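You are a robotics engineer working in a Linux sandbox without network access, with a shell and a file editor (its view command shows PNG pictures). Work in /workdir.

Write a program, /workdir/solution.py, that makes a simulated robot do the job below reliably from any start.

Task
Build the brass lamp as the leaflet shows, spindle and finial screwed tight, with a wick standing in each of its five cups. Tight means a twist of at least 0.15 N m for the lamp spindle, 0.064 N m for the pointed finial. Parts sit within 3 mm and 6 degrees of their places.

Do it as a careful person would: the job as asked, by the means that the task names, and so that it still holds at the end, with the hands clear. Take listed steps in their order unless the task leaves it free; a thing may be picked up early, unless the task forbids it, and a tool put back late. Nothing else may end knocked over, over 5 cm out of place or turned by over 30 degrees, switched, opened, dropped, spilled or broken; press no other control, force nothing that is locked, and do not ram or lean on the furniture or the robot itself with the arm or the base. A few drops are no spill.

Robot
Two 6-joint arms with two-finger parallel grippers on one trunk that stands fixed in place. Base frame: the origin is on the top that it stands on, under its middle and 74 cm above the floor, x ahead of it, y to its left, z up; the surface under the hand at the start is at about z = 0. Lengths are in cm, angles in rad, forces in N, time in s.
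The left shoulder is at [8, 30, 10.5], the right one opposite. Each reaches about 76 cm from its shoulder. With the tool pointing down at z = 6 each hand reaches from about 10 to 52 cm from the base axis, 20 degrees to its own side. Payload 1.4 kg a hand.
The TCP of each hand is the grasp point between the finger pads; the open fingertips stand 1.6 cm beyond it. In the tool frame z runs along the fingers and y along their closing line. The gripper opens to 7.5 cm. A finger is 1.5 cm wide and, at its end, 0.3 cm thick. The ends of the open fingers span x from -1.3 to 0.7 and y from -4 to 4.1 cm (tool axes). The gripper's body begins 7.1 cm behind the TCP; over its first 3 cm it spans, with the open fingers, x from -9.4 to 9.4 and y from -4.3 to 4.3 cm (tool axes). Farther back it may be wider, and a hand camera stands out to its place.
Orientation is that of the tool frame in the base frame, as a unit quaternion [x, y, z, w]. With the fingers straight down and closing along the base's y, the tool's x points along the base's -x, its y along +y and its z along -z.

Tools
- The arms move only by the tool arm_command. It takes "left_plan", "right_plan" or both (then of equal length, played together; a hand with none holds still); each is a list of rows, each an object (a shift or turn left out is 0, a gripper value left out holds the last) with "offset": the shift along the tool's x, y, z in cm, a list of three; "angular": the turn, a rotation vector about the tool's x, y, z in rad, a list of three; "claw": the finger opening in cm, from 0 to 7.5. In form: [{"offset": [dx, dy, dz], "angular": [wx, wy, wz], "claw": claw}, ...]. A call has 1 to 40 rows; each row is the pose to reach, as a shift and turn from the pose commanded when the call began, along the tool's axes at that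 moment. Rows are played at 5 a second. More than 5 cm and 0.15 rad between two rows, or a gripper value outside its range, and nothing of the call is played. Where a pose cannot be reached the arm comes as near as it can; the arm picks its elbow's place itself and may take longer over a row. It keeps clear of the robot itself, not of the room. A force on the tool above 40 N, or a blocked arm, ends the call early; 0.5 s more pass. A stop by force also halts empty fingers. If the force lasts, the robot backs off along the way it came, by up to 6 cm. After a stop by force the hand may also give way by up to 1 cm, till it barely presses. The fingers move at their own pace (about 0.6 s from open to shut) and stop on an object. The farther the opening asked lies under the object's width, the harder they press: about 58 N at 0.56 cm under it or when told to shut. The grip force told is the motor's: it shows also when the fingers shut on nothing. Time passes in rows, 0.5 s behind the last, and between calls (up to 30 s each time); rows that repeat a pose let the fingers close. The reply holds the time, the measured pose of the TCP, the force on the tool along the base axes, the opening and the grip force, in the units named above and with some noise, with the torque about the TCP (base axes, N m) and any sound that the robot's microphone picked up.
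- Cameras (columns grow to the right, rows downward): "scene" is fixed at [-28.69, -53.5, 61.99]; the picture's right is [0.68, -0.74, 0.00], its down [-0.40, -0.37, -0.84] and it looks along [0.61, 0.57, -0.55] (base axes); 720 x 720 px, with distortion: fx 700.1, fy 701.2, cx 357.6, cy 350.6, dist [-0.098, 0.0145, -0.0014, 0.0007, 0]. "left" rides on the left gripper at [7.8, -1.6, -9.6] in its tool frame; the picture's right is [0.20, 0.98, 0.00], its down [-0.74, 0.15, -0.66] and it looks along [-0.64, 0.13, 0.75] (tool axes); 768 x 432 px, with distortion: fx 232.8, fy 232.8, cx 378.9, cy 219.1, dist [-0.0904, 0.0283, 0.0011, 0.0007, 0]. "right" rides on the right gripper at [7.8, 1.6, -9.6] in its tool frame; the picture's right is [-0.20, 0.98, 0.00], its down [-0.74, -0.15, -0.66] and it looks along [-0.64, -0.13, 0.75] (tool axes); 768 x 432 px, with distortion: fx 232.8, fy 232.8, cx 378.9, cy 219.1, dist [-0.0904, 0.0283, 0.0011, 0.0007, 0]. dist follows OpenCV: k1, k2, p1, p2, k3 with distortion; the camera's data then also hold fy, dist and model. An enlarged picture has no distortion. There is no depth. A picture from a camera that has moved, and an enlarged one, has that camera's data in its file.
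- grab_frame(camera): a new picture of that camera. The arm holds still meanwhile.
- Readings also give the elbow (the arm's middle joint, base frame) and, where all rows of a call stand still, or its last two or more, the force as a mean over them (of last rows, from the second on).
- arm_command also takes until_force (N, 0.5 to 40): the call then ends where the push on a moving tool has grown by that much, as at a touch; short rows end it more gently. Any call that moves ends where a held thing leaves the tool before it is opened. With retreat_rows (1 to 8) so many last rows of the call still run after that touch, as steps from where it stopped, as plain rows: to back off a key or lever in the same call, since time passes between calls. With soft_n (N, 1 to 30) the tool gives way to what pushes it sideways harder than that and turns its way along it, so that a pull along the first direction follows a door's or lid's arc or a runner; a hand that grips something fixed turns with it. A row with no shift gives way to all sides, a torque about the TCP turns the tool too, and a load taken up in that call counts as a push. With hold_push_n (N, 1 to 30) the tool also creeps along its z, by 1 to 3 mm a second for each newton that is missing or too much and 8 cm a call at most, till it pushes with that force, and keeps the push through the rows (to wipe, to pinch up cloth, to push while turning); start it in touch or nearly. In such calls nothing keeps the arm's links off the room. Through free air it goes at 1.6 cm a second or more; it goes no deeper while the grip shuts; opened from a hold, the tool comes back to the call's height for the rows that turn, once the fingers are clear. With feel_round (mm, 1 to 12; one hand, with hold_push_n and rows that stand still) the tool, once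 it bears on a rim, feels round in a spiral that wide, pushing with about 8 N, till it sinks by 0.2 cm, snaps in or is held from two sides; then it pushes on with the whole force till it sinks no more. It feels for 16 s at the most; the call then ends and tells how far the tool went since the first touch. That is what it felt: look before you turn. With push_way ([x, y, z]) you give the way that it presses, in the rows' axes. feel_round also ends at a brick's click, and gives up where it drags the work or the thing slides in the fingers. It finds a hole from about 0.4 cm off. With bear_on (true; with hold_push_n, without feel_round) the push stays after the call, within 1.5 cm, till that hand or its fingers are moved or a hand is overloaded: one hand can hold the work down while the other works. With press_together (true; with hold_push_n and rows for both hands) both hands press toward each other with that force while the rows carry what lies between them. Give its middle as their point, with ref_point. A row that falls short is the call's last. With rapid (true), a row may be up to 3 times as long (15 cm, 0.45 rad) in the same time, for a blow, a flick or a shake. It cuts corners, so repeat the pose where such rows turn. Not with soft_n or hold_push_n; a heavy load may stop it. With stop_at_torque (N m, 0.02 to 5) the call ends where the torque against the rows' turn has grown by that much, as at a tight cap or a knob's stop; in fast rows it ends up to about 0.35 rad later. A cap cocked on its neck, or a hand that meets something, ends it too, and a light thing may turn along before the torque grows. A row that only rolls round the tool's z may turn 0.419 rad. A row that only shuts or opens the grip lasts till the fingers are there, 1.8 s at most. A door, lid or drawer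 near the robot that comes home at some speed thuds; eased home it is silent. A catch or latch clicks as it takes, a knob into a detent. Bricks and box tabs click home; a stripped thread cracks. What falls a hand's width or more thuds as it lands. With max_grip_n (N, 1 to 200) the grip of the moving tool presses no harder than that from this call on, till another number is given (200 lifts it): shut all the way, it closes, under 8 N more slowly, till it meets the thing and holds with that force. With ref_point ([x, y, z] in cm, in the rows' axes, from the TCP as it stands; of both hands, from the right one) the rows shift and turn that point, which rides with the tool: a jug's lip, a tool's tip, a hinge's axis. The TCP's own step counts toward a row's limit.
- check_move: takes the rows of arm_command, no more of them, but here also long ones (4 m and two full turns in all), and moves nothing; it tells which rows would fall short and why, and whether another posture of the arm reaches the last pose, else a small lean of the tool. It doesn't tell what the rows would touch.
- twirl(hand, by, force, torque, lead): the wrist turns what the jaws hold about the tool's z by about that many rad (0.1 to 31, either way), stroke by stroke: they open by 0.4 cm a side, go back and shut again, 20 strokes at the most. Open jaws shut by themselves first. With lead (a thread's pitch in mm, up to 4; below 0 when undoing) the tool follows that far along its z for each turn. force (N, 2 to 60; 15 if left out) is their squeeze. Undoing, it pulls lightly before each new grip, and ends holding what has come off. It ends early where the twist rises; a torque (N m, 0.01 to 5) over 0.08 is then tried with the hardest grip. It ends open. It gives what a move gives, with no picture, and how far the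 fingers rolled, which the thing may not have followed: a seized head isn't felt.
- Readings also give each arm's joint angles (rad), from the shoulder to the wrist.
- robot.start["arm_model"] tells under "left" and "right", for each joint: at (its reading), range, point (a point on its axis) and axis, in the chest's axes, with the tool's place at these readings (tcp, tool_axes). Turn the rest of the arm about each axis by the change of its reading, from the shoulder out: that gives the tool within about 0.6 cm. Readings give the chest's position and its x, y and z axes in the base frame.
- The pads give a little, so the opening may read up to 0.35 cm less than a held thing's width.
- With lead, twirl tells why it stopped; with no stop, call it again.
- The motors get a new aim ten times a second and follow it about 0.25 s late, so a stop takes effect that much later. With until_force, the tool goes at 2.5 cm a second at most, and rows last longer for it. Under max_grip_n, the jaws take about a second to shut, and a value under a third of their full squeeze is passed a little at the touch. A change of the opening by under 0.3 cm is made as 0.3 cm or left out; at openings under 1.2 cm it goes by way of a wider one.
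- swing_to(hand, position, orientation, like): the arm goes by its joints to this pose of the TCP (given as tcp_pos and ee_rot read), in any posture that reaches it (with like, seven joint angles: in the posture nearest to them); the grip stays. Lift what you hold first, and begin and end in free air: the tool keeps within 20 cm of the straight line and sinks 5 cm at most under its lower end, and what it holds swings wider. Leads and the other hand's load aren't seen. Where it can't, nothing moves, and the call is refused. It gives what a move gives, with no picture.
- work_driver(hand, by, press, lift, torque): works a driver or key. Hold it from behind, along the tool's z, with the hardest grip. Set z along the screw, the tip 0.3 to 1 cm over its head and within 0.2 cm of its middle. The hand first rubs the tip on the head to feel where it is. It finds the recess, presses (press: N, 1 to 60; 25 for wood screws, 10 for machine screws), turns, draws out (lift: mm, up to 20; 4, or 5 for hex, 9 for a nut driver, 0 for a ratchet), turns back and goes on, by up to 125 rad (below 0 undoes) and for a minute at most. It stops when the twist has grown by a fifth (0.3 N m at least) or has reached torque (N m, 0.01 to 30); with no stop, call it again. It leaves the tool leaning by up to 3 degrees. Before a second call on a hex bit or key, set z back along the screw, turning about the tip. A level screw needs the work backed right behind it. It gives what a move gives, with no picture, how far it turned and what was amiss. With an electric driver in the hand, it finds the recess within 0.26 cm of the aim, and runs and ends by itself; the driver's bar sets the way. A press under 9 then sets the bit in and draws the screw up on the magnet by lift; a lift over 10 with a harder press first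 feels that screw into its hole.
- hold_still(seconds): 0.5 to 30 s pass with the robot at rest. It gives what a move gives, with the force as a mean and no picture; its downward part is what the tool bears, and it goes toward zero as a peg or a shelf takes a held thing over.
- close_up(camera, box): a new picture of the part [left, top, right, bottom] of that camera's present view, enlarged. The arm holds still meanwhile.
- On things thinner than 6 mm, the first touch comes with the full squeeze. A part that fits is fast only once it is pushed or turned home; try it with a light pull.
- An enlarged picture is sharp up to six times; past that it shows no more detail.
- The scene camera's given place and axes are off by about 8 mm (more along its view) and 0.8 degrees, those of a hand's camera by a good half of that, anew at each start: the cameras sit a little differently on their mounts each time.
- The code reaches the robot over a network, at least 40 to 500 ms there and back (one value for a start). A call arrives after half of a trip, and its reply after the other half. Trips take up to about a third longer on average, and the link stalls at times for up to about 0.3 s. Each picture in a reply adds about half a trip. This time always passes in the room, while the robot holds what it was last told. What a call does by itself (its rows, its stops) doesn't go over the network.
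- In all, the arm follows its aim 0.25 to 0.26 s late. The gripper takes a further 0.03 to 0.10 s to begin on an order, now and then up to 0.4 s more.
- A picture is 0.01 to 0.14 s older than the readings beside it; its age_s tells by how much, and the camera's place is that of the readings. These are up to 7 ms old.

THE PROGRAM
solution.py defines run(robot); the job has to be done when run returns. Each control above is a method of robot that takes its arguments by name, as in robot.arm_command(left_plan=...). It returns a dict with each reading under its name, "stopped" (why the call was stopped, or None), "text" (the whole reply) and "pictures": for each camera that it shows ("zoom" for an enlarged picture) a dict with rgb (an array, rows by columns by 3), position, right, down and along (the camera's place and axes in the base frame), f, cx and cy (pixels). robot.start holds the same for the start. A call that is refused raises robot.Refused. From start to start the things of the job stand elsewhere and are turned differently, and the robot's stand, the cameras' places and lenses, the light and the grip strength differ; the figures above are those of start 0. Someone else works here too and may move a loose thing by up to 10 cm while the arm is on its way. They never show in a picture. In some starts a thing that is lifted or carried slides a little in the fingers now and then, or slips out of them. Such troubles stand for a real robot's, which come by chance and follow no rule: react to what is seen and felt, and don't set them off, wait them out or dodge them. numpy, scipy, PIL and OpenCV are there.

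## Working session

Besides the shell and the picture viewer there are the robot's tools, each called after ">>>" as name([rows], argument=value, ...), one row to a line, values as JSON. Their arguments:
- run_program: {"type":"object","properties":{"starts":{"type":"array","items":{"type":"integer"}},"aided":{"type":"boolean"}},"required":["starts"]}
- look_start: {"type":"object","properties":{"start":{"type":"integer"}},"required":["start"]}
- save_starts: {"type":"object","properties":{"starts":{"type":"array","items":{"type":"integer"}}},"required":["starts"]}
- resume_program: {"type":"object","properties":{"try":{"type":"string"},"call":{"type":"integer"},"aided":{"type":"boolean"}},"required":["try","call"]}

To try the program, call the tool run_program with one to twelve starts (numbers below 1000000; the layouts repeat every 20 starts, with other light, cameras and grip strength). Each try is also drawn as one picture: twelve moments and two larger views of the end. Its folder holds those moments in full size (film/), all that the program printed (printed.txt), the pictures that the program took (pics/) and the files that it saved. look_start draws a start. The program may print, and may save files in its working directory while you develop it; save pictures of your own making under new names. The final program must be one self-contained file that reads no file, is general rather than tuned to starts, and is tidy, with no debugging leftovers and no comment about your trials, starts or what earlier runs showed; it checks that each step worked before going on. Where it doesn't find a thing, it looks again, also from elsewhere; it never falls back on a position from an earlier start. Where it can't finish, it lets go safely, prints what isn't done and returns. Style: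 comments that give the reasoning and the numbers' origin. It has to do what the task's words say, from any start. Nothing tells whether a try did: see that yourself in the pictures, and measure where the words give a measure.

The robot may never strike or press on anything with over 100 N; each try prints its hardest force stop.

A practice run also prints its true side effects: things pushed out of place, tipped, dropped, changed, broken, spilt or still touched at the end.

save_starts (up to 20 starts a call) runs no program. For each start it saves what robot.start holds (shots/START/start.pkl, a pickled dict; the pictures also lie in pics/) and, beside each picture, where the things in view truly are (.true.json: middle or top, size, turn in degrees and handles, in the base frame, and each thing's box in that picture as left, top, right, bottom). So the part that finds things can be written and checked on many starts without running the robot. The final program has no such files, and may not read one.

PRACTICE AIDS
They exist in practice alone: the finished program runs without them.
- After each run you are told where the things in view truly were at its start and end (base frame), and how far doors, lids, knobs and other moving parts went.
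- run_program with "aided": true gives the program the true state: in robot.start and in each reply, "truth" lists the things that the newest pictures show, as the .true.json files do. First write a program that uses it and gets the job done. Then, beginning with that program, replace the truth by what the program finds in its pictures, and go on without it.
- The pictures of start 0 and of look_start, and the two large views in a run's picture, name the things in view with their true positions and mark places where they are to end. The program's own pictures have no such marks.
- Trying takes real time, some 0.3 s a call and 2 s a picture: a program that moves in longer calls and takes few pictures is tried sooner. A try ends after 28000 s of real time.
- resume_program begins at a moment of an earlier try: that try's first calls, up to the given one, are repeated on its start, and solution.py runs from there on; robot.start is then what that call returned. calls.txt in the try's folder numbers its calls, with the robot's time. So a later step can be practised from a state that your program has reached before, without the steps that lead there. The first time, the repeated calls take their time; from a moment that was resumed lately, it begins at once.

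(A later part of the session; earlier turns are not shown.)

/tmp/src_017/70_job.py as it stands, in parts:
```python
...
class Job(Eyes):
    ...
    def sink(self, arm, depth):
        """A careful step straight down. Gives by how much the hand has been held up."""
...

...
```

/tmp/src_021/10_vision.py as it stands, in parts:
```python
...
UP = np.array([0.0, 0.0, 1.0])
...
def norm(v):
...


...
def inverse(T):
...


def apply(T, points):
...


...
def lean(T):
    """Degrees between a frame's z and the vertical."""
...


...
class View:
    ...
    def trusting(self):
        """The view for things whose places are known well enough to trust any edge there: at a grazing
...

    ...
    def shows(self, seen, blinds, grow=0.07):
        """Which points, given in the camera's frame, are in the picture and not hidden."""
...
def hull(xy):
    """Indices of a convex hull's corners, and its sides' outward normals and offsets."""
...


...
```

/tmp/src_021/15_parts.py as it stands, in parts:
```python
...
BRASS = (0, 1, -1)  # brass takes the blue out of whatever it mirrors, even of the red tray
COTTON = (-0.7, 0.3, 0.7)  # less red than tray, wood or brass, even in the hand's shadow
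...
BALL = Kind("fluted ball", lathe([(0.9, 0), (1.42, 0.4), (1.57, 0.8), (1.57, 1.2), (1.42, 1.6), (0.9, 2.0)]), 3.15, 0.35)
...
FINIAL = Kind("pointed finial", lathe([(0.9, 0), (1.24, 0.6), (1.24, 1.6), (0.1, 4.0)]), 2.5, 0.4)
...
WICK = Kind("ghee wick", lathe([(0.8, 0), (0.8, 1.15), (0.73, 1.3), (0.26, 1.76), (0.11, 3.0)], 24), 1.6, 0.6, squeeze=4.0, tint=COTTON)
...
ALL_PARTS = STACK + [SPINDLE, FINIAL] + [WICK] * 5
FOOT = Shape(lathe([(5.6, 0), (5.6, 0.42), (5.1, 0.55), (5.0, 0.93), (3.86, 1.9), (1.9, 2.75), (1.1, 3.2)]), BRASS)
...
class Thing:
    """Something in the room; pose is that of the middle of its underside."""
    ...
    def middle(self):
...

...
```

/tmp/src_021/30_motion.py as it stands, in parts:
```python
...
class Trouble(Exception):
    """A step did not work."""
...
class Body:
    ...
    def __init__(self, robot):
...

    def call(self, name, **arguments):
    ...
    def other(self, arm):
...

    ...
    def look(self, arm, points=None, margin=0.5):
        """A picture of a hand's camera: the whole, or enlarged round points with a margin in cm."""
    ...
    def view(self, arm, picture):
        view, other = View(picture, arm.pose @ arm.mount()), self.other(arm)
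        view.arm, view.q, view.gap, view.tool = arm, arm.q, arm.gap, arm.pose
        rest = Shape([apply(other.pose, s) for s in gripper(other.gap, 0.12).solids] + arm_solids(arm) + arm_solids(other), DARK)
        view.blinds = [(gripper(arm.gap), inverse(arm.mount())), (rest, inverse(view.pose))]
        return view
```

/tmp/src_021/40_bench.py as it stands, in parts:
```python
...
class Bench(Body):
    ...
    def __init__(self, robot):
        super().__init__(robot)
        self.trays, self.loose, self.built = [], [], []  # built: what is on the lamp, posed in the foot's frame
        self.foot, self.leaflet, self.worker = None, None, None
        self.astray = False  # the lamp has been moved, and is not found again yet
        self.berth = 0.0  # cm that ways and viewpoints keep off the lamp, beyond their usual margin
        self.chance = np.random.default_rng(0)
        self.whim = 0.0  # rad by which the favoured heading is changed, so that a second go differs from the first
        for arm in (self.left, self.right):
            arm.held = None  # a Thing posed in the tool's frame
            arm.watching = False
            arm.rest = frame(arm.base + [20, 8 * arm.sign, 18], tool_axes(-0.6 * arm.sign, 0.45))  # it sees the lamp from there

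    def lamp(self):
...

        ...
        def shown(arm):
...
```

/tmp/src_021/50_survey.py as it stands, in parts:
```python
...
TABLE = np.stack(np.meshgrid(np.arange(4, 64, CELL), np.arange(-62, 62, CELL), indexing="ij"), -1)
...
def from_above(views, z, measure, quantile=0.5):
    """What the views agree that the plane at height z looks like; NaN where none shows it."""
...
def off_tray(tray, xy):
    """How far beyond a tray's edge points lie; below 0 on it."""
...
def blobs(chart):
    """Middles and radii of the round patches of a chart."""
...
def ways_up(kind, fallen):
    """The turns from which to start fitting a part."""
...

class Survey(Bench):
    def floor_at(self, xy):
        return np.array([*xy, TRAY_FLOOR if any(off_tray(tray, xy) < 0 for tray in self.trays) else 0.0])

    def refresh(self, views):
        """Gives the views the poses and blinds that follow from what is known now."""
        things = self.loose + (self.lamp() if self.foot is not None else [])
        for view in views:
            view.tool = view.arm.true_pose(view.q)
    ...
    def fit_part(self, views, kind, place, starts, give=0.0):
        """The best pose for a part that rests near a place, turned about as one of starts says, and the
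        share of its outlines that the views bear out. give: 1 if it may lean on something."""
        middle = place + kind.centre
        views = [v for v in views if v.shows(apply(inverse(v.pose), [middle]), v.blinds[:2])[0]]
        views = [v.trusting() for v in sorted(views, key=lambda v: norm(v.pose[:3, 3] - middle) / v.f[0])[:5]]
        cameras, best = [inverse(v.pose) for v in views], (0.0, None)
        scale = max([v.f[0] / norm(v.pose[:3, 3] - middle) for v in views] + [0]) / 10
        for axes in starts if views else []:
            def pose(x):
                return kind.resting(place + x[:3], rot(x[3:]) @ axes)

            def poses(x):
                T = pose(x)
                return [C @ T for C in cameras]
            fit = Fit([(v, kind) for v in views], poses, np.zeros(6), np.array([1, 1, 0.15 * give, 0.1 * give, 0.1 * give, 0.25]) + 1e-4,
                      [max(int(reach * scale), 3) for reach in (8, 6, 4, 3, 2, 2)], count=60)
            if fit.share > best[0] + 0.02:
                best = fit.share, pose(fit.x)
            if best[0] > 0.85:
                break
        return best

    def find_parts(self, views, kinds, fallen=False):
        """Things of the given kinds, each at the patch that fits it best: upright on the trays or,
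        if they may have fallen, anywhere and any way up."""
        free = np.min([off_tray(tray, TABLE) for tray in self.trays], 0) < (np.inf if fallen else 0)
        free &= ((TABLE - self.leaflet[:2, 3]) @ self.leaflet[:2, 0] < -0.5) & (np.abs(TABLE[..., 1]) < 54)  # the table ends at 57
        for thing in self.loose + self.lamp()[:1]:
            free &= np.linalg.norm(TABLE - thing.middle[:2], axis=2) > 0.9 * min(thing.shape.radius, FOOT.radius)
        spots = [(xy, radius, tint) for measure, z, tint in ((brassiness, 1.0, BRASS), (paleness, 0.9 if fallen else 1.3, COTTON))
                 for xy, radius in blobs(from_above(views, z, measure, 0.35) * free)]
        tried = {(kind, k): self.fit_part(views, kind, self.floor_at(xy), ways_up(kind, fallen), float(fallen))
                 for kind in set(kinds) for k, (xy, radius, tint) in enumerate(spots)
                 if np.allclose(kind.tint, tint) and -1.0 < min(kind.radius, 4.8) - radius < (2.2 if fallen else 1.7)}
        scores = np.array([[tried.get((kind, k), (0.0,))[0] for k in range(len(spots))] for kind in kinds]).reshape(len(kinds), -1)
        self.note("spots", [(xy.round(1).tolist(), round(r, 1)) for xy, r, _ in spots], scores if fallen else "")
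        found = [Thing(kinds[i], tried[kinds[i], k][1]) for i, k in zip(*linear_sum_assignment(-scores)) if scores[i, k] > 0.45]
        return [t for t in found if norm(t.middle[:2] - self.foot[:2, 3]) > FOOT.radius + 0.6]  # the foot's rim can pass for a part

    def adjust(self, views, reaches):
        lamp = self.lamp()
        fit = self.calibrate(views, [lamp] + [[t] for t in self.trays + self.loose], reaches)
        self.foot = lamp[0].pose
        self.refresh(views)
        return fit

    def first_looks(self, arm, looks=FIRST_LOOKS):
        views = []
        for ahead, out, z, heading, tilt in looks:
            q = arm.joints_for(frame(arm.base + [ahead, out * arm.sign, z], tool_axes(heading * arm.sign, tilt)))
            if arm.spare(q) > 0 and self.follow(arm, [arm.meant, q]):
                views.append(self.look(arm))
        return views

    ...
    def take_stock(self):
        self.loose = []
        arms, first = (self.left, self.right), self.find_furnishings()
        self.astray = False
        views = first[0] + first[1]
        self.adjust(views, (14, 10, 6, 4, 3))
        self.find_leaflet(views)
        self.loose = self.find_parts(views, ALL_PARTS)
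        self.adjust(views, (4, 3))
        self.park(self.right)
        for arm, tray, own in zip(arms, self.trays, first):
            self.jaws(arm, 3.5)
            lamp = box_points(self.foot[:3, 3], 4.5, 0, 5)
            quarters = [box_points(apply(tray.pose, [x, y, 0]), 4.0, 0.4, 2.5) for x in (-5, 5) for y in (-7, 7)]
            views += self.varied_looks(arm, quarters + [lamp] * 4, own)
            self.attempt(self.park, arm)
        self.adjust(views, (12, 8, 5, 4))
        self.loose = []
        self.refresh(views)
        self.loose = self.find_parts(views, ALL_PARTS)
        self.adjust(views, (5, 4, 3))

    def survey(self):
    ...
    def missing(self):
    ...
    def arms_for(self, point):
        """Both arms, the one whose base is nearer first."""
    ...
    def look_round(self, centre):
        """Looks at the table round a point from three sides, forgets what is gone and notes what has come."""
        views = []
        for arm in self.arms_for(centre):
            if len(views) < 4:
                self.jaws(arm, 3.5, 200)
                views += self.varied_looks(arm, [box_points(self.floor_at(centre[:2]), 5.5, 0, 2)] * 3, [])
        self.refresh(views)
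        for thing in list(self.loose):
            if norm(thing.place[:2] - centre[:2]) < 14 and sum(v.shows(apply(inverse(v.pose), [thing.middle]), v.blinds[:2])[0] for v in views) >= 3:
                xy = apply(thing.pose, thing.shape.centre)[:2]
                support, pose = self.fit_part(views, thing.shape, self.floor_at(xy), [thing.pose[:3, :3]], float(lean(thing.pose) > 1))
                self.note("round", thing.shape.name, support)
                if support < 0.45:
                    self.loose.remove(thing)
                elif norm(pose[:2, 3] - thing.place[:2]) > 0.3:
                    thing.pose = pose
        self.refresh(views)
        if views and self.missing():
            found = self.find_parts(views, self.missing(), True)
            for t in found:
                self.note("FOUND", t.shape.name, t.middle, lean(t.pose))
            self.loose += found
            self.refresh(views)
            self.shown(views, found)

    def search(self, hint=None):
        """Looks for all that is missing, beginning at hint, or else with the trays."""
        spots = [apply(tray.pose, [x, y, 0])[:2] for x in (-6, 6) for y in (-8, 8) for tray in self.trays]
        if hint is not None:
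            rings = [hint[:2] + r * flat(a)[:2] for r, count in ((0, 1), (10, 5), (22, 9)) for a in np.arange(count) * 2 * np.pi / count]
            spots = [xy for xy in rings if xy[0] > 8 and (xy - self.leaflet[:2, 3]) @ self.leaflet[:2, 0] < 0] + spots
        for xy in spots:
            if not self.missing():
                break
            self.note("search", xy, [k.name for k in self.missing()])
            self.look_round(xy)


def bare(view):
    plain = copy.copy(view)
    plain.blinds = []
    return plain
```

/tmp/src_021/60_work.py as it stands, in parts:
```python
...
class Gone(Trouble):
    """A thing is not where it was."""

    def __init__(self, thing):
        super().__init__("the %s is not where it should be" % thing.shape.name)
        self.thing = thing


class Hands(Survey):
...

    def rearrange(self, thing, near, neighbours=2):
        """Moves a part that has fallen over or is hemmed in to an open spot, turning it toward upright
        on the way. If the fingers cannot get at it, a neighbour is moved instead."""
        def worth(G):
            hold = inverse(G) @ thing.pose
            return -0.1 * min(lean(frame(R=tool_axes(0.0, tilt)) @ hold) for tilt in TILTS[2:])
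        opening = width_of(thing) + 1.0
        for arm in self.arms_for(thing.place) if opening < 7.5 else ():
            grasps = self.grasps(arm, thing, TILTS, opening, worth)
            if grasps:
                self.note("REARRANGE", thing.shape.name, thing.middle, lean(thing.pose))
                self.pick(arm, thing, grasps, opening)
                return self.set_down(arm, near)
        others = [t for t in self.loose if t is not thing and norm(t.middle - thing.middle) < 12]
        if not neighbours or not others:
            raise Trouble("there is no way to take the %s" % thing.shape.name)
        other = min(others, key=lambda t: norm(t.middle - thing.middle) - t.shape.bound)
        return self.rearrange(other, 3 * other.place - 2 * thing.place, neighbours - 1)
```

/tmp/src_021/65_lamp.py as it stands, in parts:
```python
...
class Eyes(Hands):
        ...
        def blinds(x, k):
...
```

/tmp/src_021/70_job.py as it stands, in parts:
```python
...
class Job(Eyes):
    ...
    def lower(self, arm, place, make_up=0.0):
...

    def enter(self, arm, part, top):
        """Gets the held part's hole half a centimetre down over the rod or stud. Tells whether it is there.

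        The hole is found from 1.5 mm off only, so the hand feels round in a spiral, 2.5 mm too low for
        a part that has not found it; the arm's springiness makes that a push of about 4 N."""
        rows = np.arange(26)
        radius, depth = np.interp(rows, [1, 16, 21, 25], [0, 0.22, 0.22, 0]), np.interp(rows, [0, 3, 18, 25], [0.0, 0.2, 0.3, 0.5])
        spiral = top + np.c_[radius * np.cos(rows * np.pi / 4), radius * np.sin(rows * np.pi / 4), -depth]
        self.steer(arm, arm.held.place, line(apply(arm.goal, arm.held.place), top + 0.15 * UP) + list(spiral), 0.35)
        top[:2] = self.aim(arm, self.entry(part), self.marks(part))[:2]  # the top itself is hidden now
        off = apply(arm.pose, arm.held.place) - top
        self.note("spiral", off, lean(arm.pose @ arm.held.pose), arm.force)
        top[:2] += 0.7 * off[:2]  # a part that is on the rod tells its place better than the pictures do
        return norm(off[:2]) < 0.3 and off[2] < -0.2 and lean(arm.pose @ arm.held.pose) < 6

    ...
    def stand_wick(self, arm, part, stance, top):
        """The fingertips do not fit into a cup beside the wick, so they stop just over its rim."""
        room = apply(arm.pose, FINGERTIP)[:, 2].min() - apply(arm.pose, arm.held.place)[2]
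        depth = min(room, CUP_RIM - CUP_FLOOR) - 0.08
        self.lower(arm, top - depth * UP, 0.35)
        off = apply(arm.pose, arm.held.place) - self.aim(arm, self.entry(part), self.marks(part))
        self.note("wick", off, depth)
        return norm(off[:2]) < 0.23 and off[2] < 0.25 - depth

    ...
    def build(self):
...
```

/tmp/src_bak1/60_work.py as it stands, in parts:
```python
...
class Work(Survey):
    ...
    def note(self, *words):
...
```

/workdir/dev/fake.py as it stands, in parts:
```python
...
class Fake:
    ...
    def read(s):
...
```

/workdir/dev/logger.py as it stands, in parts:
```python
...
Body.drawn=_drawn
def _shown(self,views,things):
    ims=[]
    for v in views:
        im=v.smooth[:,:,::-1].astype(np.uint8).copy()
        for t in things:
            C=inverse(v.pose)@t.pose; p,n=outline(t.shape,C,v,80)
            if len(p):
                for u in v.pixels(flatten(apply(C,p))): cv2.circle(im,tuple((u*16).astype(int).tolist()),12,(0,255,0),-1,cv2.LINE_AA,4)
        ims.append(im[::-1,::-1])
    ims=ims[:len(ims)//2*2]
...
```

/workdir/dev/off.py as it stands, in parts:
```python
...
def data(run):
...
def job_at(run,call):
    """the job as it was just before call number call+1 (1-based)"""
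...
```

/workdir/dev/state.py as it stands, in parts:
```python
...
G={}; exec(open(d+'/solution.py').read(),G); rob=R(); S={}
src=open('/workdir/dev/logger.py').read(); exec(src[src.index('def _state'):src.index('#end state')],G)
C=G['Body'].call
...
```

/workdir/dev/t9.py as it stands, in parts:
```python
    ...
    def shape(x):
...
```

View /tmp/m.png

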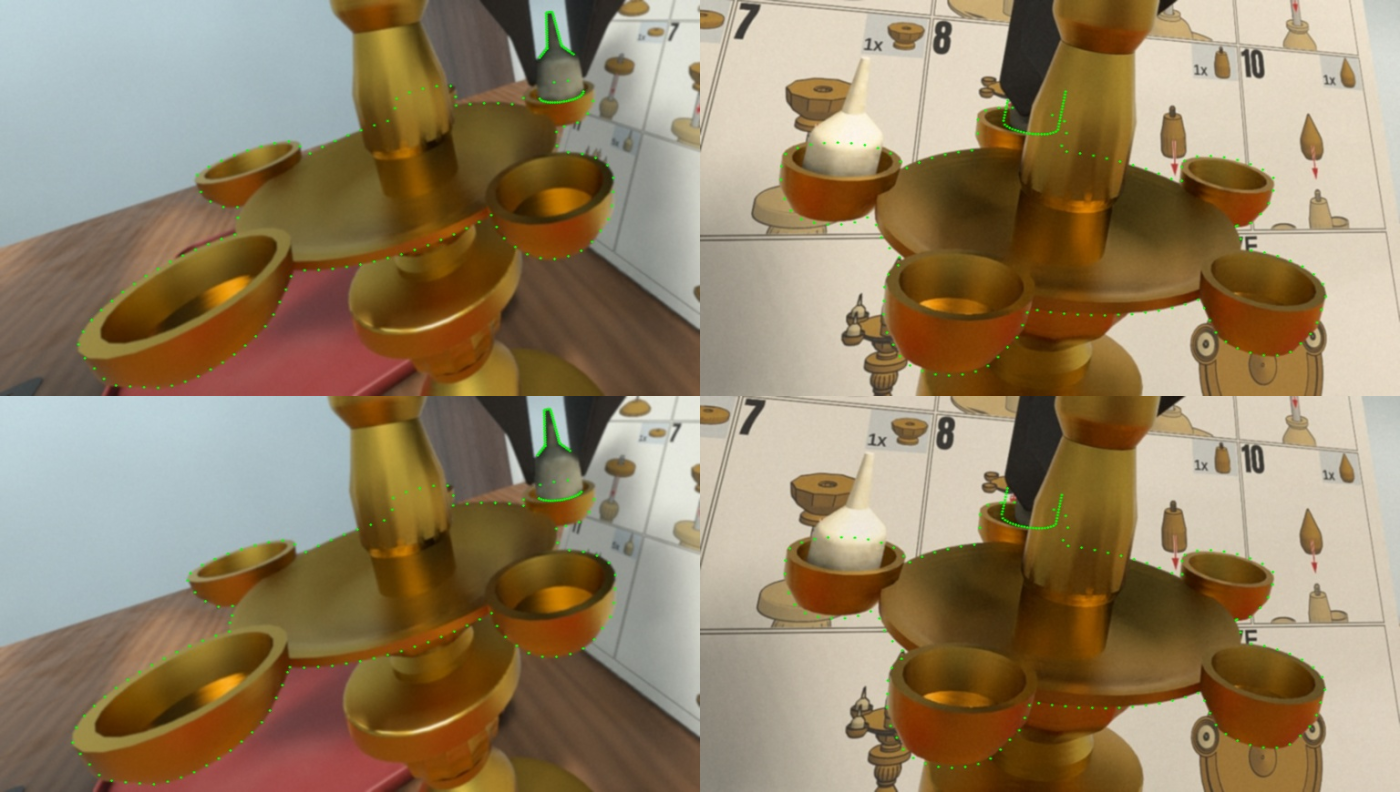

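```bash
cd /workdir; python3 - <<'E'
import glob,re
for f in sorted(glob.glob('runs/0[12]*/notes.txt')):
    s=open(f).read()
    for m in re.finditer(r'spots \[.*?\)\] (\[\[.*?\]\])\n((?:\d+ \d+s FOUND[^\n]*\n)*)',s.replace('] \n',']#\n'),re.S):
        t=m.group(1)
        if '#' in t or 'spots' in t: continue
        v=sorted((float(x) for x in re.findall(r'\d\.\d*',t)),reverse=True)
        print(f[5:16],v[:3],' | '.join(l[l.index('FOUND')+6:] for l in m.group(2).split('\n') if l))
E
grep -h -E "^[0-9]+ [0-9]+s there " runs/021*/notes.txt | awk '{print $6}' | sort -n | head -14 | tr '\n' ' '
```

```text
017_start21 [0.84, 0.82, 0.82] ghee wick [  7.25 -57.06   0.93] 86.01
017_start21 [0.85, 0.8, 0.65] ghee wick [ 31.54 -30.14   1.14] 90.53
017_start21 [0.93, 0.86, 0.83] ghee wick [ 31.8  -23.01   1.96] 2.32
017_start21 [0.91, 0.89, 0.78] ghee wick [ 32.01 -23.07   2.01] 1.08
017_start21 [0.92, 0.8, 0.8] ghee wick [ 32.02 -23.11   1.94] 1.41
017_start21 [0.93, 0.87, 0.81] ghee wick [ 31.83 -23.05   1.95] 0.91
017_start21 [0.86, 0.85, 0.78] ghee wick [ 35.1  -29.64   1.08] 92.01
017_start23 [0.83, 0.53, 0.53] fluted ball [31.49  5.9   1.63] 89.04
017_start24 [0.83, 0.54, 0.43] lamp spindle [ 33.01 -30.     2.56] 0.09
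017_start25 [0.84, 0.57, 0.54] ghee wick [ 27.85 -23.09   1.9 ] 0.99
017_start25 [0.9, 0.8, 0.69] ghee wick [ 32.73 -29.97   1.95] 1.92
017_start25 [0.95, 0.84, 0.76] ghee wick [ 31.97 -23.18   1.96] 1.38
017_start25 [0.78, 0.72, 0.68] ghee wick [ 31.89 -23.21   1.98] 3.60
017_start25 [0.9, 0.86, 0.5] ghee wick [ 31.69 -23.16   1.92] 1.49
017_start25 [0.98, 0.54, 0.5] ghee wick [ 31.88 -23.17   1.95] 2.23
017_start25 [0.81, 0.76, 0.74] ghee wick [ 31.9  -23.16   1.86] 0.69
017_start25 [0.9, 0.67, 0.62] ghee wick [ 31.89 -23.14   1.96] 1.69
017_start27 [0.9, 0.56, 0.38] wide ring [32.41 32.34  1.09] 0.30
017_start27 [0.99, 0.63, 0.58] lamp spindle [ 32.93 -29.91   2.52] 0.28
017_start27 [0.91, 0.67, 0.63] ghee wick [ 32.81 -29.86   1.96] 1.10
020_start30 [0.97, 0.71, 0.0] drip dish [16.06 -2.34  0.98] 6.05
020_start33 [0.89, 0.55, 0.55] wide ring [23.69 20.44  1.01] 0.12
020_start35 [0.82, 0.0, 0.0] five-cup oil dish [ 34.67 -32.73   1.04] 0.58
020_start35 [0.82, 0.0, 0.0] five-cup oil dish [ 34.59 -32.7    1.1 ] 0.32
020_start46 [0.79, 0.0, 0.0] fluted ball [25.8  32.83  1.49] 5.92
020_start46 [0.74, 0.34, 0.22] fluted ball [31.35 24.81  1.43] 3.65
020_start46 [0.97, 0.57, 0.44] ghee wick [ 25.96 -27.17   1.98] 2.16
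020_start46 [0.88, 0.6, 0.52] ghee wick [ 25.22 -35.94   1.96] 0.52
021_start40 [0.48, 0.43, 0.42] ghee wick [ 8.24 22.31  0.76] 91.06
021_start40 [1.0, 0.8, 0.8] pointed finial [ 28.87 -13.21   2.38] 0.76
021_start51 [0.94, 0.73, 0.71] ghee wick [ 30.95 -17.18   2.  ] 2.12
021_start54 [0.93, 0.6, 0.58] bell piece [25.82 40.8   1.62] 1.01
021_start54 [0.91, 0.42, 0.34] wide ring [22.89 40.99  1.07] 0.54
021_start57 [0.83, 0.65, 0.53] lotus piece [31.02 21.84  1.5 ] 0.60
0.21 0.28 0.38 0.41 0.41 0.43 0.44 0.47 0.51 0.52 0.54 0.55 0.59 0.59 
```

```bash
cd /workdir; export OMP_NUM_THREADS=1; cat > dev/t25.py <<'E'
# false finds in the logged look_round views
import sys,time; sys.path.insert(0,'/workdir/dev'); from off import *
globals().update(build())
def round_views(run,end):
    log=data(run)[0]; j=job_at(run,end); V=[]
    cs=[c for c in range(end-30,end) if log[c][0]=='grab_frame' and log[c+1][0]=='close_up'][-3:]
    for c in [d for c in cs for d in(c,c+1)]:
        k=job_at(run,c); arm=getattr(k,log[c][1]['camera']); v=k.view(arm,list(k.call(log[c][0])['pictures'].values())[0]); v.arm=getattr(j,arm.side); V.append(v)
    return j,V
if __name__=='__main__':
  for run in sys.argv[1:]:
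    for l in open(f'/workdir/runs/{run}/notes.txt'):
        if ' FOUND ' not in l: continue
        end=int(l.split()[0]); j,V=round_views(run,end); new=j.loose[-1]
        if run=='021_start40' and end==150: j.loose.pop()
        j.refresh(V); out=[]
        for kind in (WICK,BALL,FINIAL):
            f=Job.fit_part; sc=[]
            def g(views,kind,place,starts,give=0.0):
                r=f(j,views,kind,place,starts,give); sc.append(r); return r
            j.fit_part=g; t=time.time(); j.find_parts(V,[kind],True)
            for s,P in sorted(sc,key=lambda r:-r[0])[:2]:
                if s>0.4:
                    m=apply(P,kind.middle); nz=[sum(v.shows(apply(inverse(v.pose),[m]),v.blinds[:2])[0] for v in V[k::2]) for k in(0,1)]
                    out.append('%s %.2f %s w%d z%d d%.1f'%(kind.name[-4:],s,m[:2].round(),*nz,min(norm(t.middle[:2]-m[:2]) for t in j.loose)))
        print(run[-2:],end,new.shape.name[-4:],' | '.join(out),flush=True)
E
(python3 dev/t25.py 021_start40 021_start51 021_start54 021_start57 > /tmp/f1.txt 2>&1 & python3 dev/t25.py 020_start30 020_start33 020_start35 020_start46 > /tmp/f2.txt 2>&1; wait); cat /tmp/f1.txt /tmp/f2.txt
```

```text
40 150 wick wick 0.48 [ 8. 22.] w2 z0 d16.0 | wick 0.43 [ 8. 25.] w2 z0 d16.4 | ball 0.85 [33. 25.] w3 z3 d0.4 | ball 0.40 [35. 29.] w2 z2 d4.3 | nial 0.89 [33. 26.] w3 z3 d0.7 | nial 0.51 [34. 29.] w2 z2 d4.1
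40 401 nial wick 0.85 [  6. -22.] w1 z0 d16.1 | ball 0.56 [ 29. -25.] w3 z2 d5.3 | ball 0.52 [ 29. -31.] w3 z3 d5.2 | nial 0.80 [ 34. -23.] w2 z2 d4.1 | nial 0.79 [ 28. -10.] w1 z0 d3.0
51 798 wick wick 0.93 [ 31. -17.] w3 z3 d0.0 | wick 0.73 [3. 6.] w1 z0 d34.2 | ball 0.66 [28.  3.] w2 z1 d20.6 | ball 0.62 [26.  2.] w2 z1 d19.7 | nial 0.78 [26.  1.] w2 z1 d18.9 | nial 0.67 [28.  4.] w2 z1 d21.0
54 206 iece wick 0.53 [ 5. 39.] w1 z0 d13.5 | ball 0.61 [25. 10.] w2 z0 d14.4 | ball 0.59 [24. 13.] w2 z0 d15.1 | nial 0.85 [26. -7.] w1 z0 d2.1 | nial 0.61 [25. 33.] w3 z3 d0.9
54 360 ring wick 0.85 [25. 16.] w1 z0 d16.4 | nial 0.42 [30. 20.] w2 z1 d12.9
57 315 iece wick 0.69 [ 49. -12.] w2 z0 d12.1 | wick 0.66 [10. 27.] w1 z0 d17.4 | ball 0.67 [ 38. -14.] w2 z0 d1.5 | ball 0.67 [31. 23.] w3 z3 d0.9 | nial 0.74 [37.  5.] w2 z1 d18.2 | nial 0.65 [ 37. -15.] w2 z0 d0.4
30 150 dish wick 0.74 [24. -9.] w2 z1 d1.0 | wick 0.53 [  5. -21.] w1 z0 d17.7 | ball 0.69 [ 29. -22.] w2 z0 d5.5 | ball 0.57 [27. 25.] w2 z1 d2.9 | nial 0.80 [ 29. -17.] w2 z0 d5.1 | nial 0.75 [26. 23.] w2 z1 d3.8
33 260 ring wick 0.56 [ 8. 22.] w1 z0 d16.1 | wick 0.43 [ 4. 22.] w1 z0 d19.5 | ball 0.55 [30.  8.] w3 z1 d14.3 | ball 0.47 [31.  9.] w3 z2 d13.4 | nial 0.73 [33. 23.] w2 z2 d0.8 | nial 0.73 [30.  7.] w3 z0 d15.3
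35 422 dish wick 0.62 [  7. -22.] w1 z0 d16.5 | wick 0.57 [50.  1.] w1 z0 d25.7 | ball 0.65 [ 31. -36.] w3 z3 d5.6 | ball 0.55 [39. -9.] w1 z0 d13.3 | nial 0.64 [ 32. -20.] w1 z0 d2.7 | nial 0.55 [ 36. -35.] w3 z3 d2.9
35 525 dish wick 0.67 [  7. -22.] w1 z0 d16.4 | wick 0.45 [ 10. -33.] w1 z0 d14.5 | ball 0.50 [ 35. -27.] w3 z3 d5.4 | ball 0.40 [ 36. -37.] w3 z3 d4.5 | nial 0.62 [ 35. -29.] w3 z3 d3.3 | nial 0.54 [ 36. -36.] w3 z3 d3.6
46 243 ball wick 0.66 [43. -1.] w2 z0 d23.0 | wick 0.57 [10. 36.] w1 z0 d15.4
46 261 ball wick 0.64 [20. 13.] w1 z0 d11.0 | wick 0.58 [41.  1.] w2 z0 d24.4 | ball 0.41 [33. 25.] w3 z2 d1.9 | nial 0.43 [28. 21.] w3 z1 d1.0 | nial 0.41 [34. 25.] w3 z2 d2.6
46 826 wick wick 0.57 [ 10. -33.] w1 z0 d7.7 | wick 0.44 [ 10. -25.] w1 z1 d11.2 | ball 0.40 [20. -9.] w1 z1 d19.4 | nial 0.48 [21. -9.] w1 z1 d18.5
46 890 wick wick 0.60 [42. -1.] w2 z0 d39.4 | wick 0.52 [ 10. -34.] w1 z1 d15.8
```

```bash
cd /workdir; cat > /tmp/e.py <<'E'
import sys; sys.path.insert(0,'/workdir/dev'); from sub import *
cut('src/50_survey.py','    def find_parts(','    def adjust(','''    def find_parts(self, views, kinds, fallen=False):
        """Things of the given kinds, each at the patch that fits it best: upright on the trays or,
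        if they may have fallen, anywhere and any way up."""
        known = self.loose + self.lamp()[:1]
        free = np.min([off_tray(tray, TABLE) for tray in self.trays], 0) < (np.inf if fallen else 0)
        free &= ((TABLE - self.leaflet[:2, 3]) @ self.leaflet[:2, 0] < -0.5) & (np.abs(TABLE[..., 1]) < 54)  # the table ends at 57
        for base in (self.left.base, self.right.base, np.zeros(3)) if fallen else ():  # the robot's plates are as pale as cotton
            free &= np.linalg.norm(TABLE - base[:2], axis=2) > 11.5
        for thing in known:
            free &= np.linalg.norm(TABLE - thing.middle[:2], axis=2) > 0.9 * min(thing.shape.radius, FOOT.radius)
        spots = [(xy, radius, tint) for measure, z, tint in ((brassiness, 1.0, BRASS), (paleness, 0.9 if fallen else 1.3, COTTON))
                 for xy, radius in blobs(from_above(views, z, measure, 0.35) * free)]
        scores, things = np.zeros((len(kinds), len(spots))), {}
        for kind, (k, (xy, radius, tint)) in itertools.product(dict.fromkeys(kinds), enumerate(spots)):
            if np.allclose(kind.tint, tint) and -1.0 < min(kind.radius, 4.8) - radius < (2.2 if fallen else 1.7):
                support, pose = self.fit_part(views, kind, self.floor_at(xy), ways_up(kind, fallen), float(fallen))
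                things[kind, k] = Thing(kind, pose)
                # With its turn left free a part fits more by chance, most of all in a far look.
                if support > (0.6 if fallen else 0.45) and apart(things[kind, k], known):
                    scores[[other is kind for other in kinds], k] = support + 0.3 * (fallen and seen_well(things[kind, k], views))
        self.note("spots", [(xy.round(1).tolist(), round(r, 1)) for xy, r, _ in spots], scores.max(1, initial=0))
        found = []
        # A small part's outline finds edges within a big part, so the big ones have the first claim.
        for i, k in sorted(zip(*linear_sum_assignment(-scores)), key=lambda pair: (-kinds[pair[0]].radius, -scores[pair])):
            if scores[i, k] and apart(things[kinds[i], k], found):
                found.append(things[kinds[i], k])
        return found

''')
sub('src/50_survey.py','''class Survey(Bench):''','''def apart(thing, others):
    """Whether a thing's middle lies beside all the others, as it has to if it rests on the table."""
    def beside(other):
        _, normals, offsets = zip(*(hull(apply(other.pose, solid)[:, :2]) for solid in other.shape.solids))
        return min((n @ thing.middle[:2] - d).max() for n, d in zip(normals, offsets))
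    return all(beside(other) > 0.6 for other in others if norm(other.middle[:2] - thing.middle[:2]) < 8)


def in_sight(point, views):
    """The views in which nothing of the robot hides a point."""
    return [v for v in views if v.shows(apply(inverse(v.pose), [point]), v.blinds[:2])[0]]


def seen_well(thing, views):
    return sum(view.enlarged for view in in_sight(thing.middle, views)) >= 2


class Survey(Bench):''',
'''        views = [v for v in views if v.shows(apply(inverse(v.pose), [middle]), v.blinds[:2])[0]]
        views = [v.trusting() for v in sorted(views, key''','''        views = [v.trusting() for v in sorted(in_sight(middle, views), key''',
'sum(v.shows(apply(inverse(v.pose), [thing.middle]), v.blinds[:2])[0] for v in views) >= 3','len(in_sight(thing.middle, views)) >= 3',
'''        self.adjust(views, (12, 8, 5, 4))
        self.loose = []
        self.refresh(views)
        self.loose = self.find_parts(views, ALL_PARTS)
        self.adjust(views, (5, 4, 3))
''','''        self.adjust(views, (12, 10, 8, 8, 6, 5, 4, 4))
        self.loose = []
        self.refresh(views)
        for _ in range(2):  # each round sharpens the arms' errors for the next
            if self.missing():
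                self.loose += self.find_parts(views, self.missing())
                self.adjust(views, (5, 4, 3))
''',
'''forgets what is gone and notes what has come."""''','''forgets what is gone and notes what has come.
        Gives the places farther off where something missing seems to be."""''')
cut('src/50_survey.py','''        if views and self.missing():''','''    def search(''','''        found = self.find_parts(views, self.missing(), True) if views and self.missing() else []
        for t in found:
            self.note("FOUND" if seen_well(t, views) else "LEAD", t.shape.name, t.middle, lean(t.pose))
        self.shown(views, found)
        self.loose += [t for t in found if seen_well(t, views)]
        return [t.middle[:2] for t in found if t not in self.loose]

''')
cut('src/50_survey.py','''        for xy in spots:
            if not self.missing():''','''

def bare(''','''        followed = []
        for xy in spots:
            if not self.missing() or self.looks_left <= 0:
                break
            self.note("search", xy, [k.name for k in self.missing()])
            leads = [lead for lead in self.look_round(xy) if all(norm(lead - old) > 3 for old in followed)]
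            for lead in leads:
                if self.missing():
                    followed.append(lead)
                    self.look_round(lead)
''')
sub('src/50_survey.py','''        views = []
        for arm in self.arms_for(centre):
''','''        views = []
        self.looks_left -= 1
        for arm in self.arms_for(centre):
''')
sub('src/40_bench.py','''        self.chance = np''','''        self.looks_left = 90  # looks round the table, enough to go over all of it twice
        self.chance = np''')
sub('src/30_motion.py','view.arm, view.q, view.gap, view.tool = arm, arm.q, arm.gap, arm.pose\n','view.arm, view.q, view.gap, view.tool = arm, arm.q, arm.gap, arm.pose\n        view.enlarged = picture["f"] > 1.02 * self.robot.start["pictures"][arm.side]["f"]\n')
sub('src/60_work.py','''    def __init__(self, thing):
        super().__init__("the %s is not where it should be" % thing.shape.name)''','''    def __init__(self, thing, how="is not where it should be"):
        super().__init__("the %s %s" % (thing.shape.name, how))''',
'''    def rearrange(self, thing, near, neighbours=2):''','''    def rearrange(self, thing, near, neighbours=2):''',
'''            raise Trouble("there is no way to take the %s" % thing.shape.name)''','''            raise Gone(thing, "cannot be taken")  # a fresh look may show it otherwise''')
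sub('src/70_job.py','''    def enter(self, arm, part, top):''','''    def sink(self, arm, place):
        """Friction may stop the joints short, so a part that is still in line is lowered once more."""
        miss = apply(arm.pose, arm.held.place) - place
        if miss[2] > 0.15 and norm(miss[:2]) < 0.22:
            self.note("sink", miss)
            self.lower(arm, place, 0.8)

    def enter(self, arm, part, top):''',
'''+ list(spiral), 0.35)
''','''+ list(spiral), 0.35)
        self.sink(arm, spiral[-1])
''',
'''        self.lower(arm, top - depth * UP, 0.35)
''','''        self.lower(arm, top - depth * UP, 0.35)
        self.sink(arm, top - depth * UP)
''')
sub('dev/logger.py','''def _shown(self,views,things):
    ims=[]''','''def _shown(self,views,things):
    ims=[]
    if len(views)<2: return''')
E
python3 /tmp/e.py; export OMP_NUM_THREADS=1; cat > /tmp/c.py <<'E'
import sys; sys.path.insert(0,'/workdir/dev'); from t25 import *
for run in sys.argv[1:]:
    for l in open(f'/workdir/runs/{run}/notes.txt'):
        if ' FOUND ' not in l: continue
        end=int(l.split()[0]); j,V=round_views(run,end); new=j.loose.pop(); j.refresh(V); t0=time.time()
        d=lambda F:' '.join('%s%s%s'%(t.shape.name[-4:],t.middle[:2].round(),'' if seen_well(t,V) else '?') for t in F)
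        a=d(j.find_parts(V,[new.shape],True)); j.loose.append(new); j.refresh(V)
        print(run[-2:],end,new.middle[:2].round(),'->',a,'| false:',d(j.find_parts(V,[WICK,BALL,FINIAL],True)),'%.0fs'%(time.time()-t0),flush=True)
E
(python3 /tmp/c.py 021_start40 021_start51 021_start54 021_start57 > /tmp/f1.txt 2>&1 & python3 /tmp/c.py 020_start30 020_start33 020_start35 020_start46 > /tmp/f2.txt 2>&1; wait); cat /tmp/f1.txt /tmp/f2.txt
```

```text
40 150 [ 8. 22.] ->  | false:  34s
40 401 [ 29. -13.] -> nial[ 29. -13.]? | false: nial[ 28. -10.]? 42s
51 798 [ 31. -17.] -> wick[ 31. -17.] | false: nial[26.  1.]? wick[47. -1.]? 20s
54 206 [26. 41.] -> iece[26. 41.] | false: nial[26. -7.]? 56s
54 360 [23. 41.] -> ring[23. 41.] | false:  14s
57 315 [31. 22.] -> iece[31. 22.] | false: wick[ 49. -12.]? 35s
30 150 [16. -2.] -> dish[16. -2.] | false: nial[26. 23.]? 20s
33 260 [24. 20.] -> ring[24. 20.] | false:  47s
35 422 [ 35. -33.] -> dish[ 35. -33.] | false: nial[ 32. -20.]? 25s
35 525 [ 35. -33.] -> dish[ 35. -33.] | false:  23s
46 243 [26. 33.] -> ball[26. 33.] | false: wick[43. -1.]? 6s
46 261 [31. 25.] -> ball[31. 25.] | false: wick[20. 13.]? 19s
46 826 [ 26. -27.] -> wick[ 26. -27.] | false:  12s
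46 890 [ 25. -36.] -> wick[ 25. -36.] | false: wick[42. -1.]? 9s
```

```bash
cd /workdir; cat dev/mk.sh; wc -l src/*.py; cat dev/logger.py | head -80
```

```text
#!/bin/bash
cd /workdir; cat src/*.py "$@" dev/logger.py > solution.py; python3 -c "import ast;ast.parse(open('solution.py').read())"
    11 src/00_head.py
   310 src/10_vision.py
   116 src/15_parts.py
   135 src/20_arm.py
   157 src/25_room.py
   196 src/30_motion.py
   136 src/40_bench.py
   385 src/50_survey.py
   248 src/60_work.py
   121 src/65_lamp.py
   403 src/70_job.py
  2218 total
import pickle as _pk, time as _time, traceback as _tb
np.set_printoptions(precision=2,suppress=True,linewidth=250)
LOG=[]; NOTES=[]; _T0=_time.time()
_call=Body.call
def _now():
    for l in LOG[::-1]:
        if 'time' in l[2]: return l[2]['time']
    return 0
STATES={}
def _state(j):
    th=lambda t:t and (t.shape.name,t.pose.copy())
    return dict(arms={a.side:dict(errors=a.errors,meant=a.meant,aim=a.aim,bias=a.bias,watching=a.watching,held=th(a.held)) for a in(j.left,j.right)},
        foot=j.foot,leaflet=j.leaflet,trays=[t.pose for t in j.trays],loose=[th(t) for t in j.loose],built=[th(t) for t in j.built],worker=j.worker and j.worker.side)
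#end state
def _resume(robot,start,s):
    class P:
        Refused=robot.Refused
        def __getattr__(self,n): return getattr(robot,n)
    p=P(); p.start=start
    for c,q in start['pictures'].items(): q['rgb']=np.zeros((432,768,3),np.uint8)
    j=Job(p); K={k.name:k for k in ALL_PARTS}; th=lambda t:t and Thing(K[t[0]],t[1])
    for a in(j.left,j.right):
        a.__dict__.update(s['arms'][a.side]); a.held=th(a.held)
    j.foot,j.leaflet=s['foot'],s['leaflet']; j.trays=[Thing(TRAY,T) for T in s['trays']]; j.loose=[th(t) for t in s['loose']]; j.built=[th(t) for t in s['built']]
    j.worker=s['worker'] and getattr(j,s['worker'])
    j.call('hold_still',seconds=0.5)
    return j
def _logged(self,name,**k):
    STATES[len(LOG)]=_state(self)
    r=_call(self,name,**k)
    LOG.append((name,k,{a:b for a,b in r.items() if a!='pictures'},{c:{a:b for a,b in p.items() if a!='rgb'} for c,p in r.get('pictures',{}).items()}))
    if r['stopped'] and 'torque' not in r['stopped']: _note(self,'STOP',name,r['stopped'][:90])
    for line in r['text'].split('\n'):
        if 'heard' in line: _note(self,'HEARD',line)
    return r
Body.call=_logged
def _note(self,*w):
    s='%d %.0fs '%(len(LOG),_now())+' '.join('%.2f'%x if isinstance(x,(float,np.floating)) else str(x) for x in w); NOTES.append(s)
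    with open('notes.txt','a') as f: f.write(s+'\n')
    if w[0].isupper() and w[0]!='SURVEYED': print(s[:150])
Body.note=_note
def _drawn(self,sights,poses):
    ims={}
    for (v,s),C in zip(sights,poses):
        im=ims.setdefault(id(v),v.smooth[:,:,::-1].astype(np.uint8).copy())
        p,n=outline(s,C,v,120)
        if len(p):
            for u in v.pixels(flatten(apply(C,p))): cv2.circle(im,tuple((u*16).astype(int).tolist()),12,(0,255,0),-1,cv2.LINE_AA,4)
    cv2.imwrite('fit_%04d.jpg'%len(LOG),np.hstack([i[::-1,::-1] for i in ims.values()]))
Body.drawn=_drawn
def _shown(self,views,things):
    ims=[]
    if len(views)<2: return
    for v in views:
        im=v.smooth[:,:,::-1].astype(np.uint8).copy()
        for t in things:
            C=inverse(v.pose)@t.pose; p,n=outline(t.shape,C,v,80)
            if len(p):
                for u in v.pixels(flatten(apply(C,p))): cv2.circle(im,tuple((u*16).astype(int).tolist()),12,(0,255,0),-1,cv2.LINE_AA,4)
        ims.append(im[::-1,::-1])
    ims=ims[:len(ims)//2*2]
    cv2.imwrite('round_%04d.jpg'%len(LOG),np.vstack([np.hstack(ims[::2]),np.hstack(ims[1::2])]))
Body.shown=_shown
_run=run
def run(robot):
    try: _run(robot)
    except Exception: print(_tb.format_exc()[-700:])
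    finally:
        print('calls',len(LOG),'sim %.0f real %.0f cpu %.0f'%(_now(),_time.time()-_T0,_time.process_time()))
        _pk.dump(LOG,open('log.pkl','wb')); _pk.dump(STATES,open('states.pkl','wb'))
        _pk.dump({k:(v if k!='pictures' else {c:{a:b for a,b in p.items() if a!='rgb'} for c,p in v.items()}) for k,v in robot.start.items()},open('start.pkl','wb'))
```

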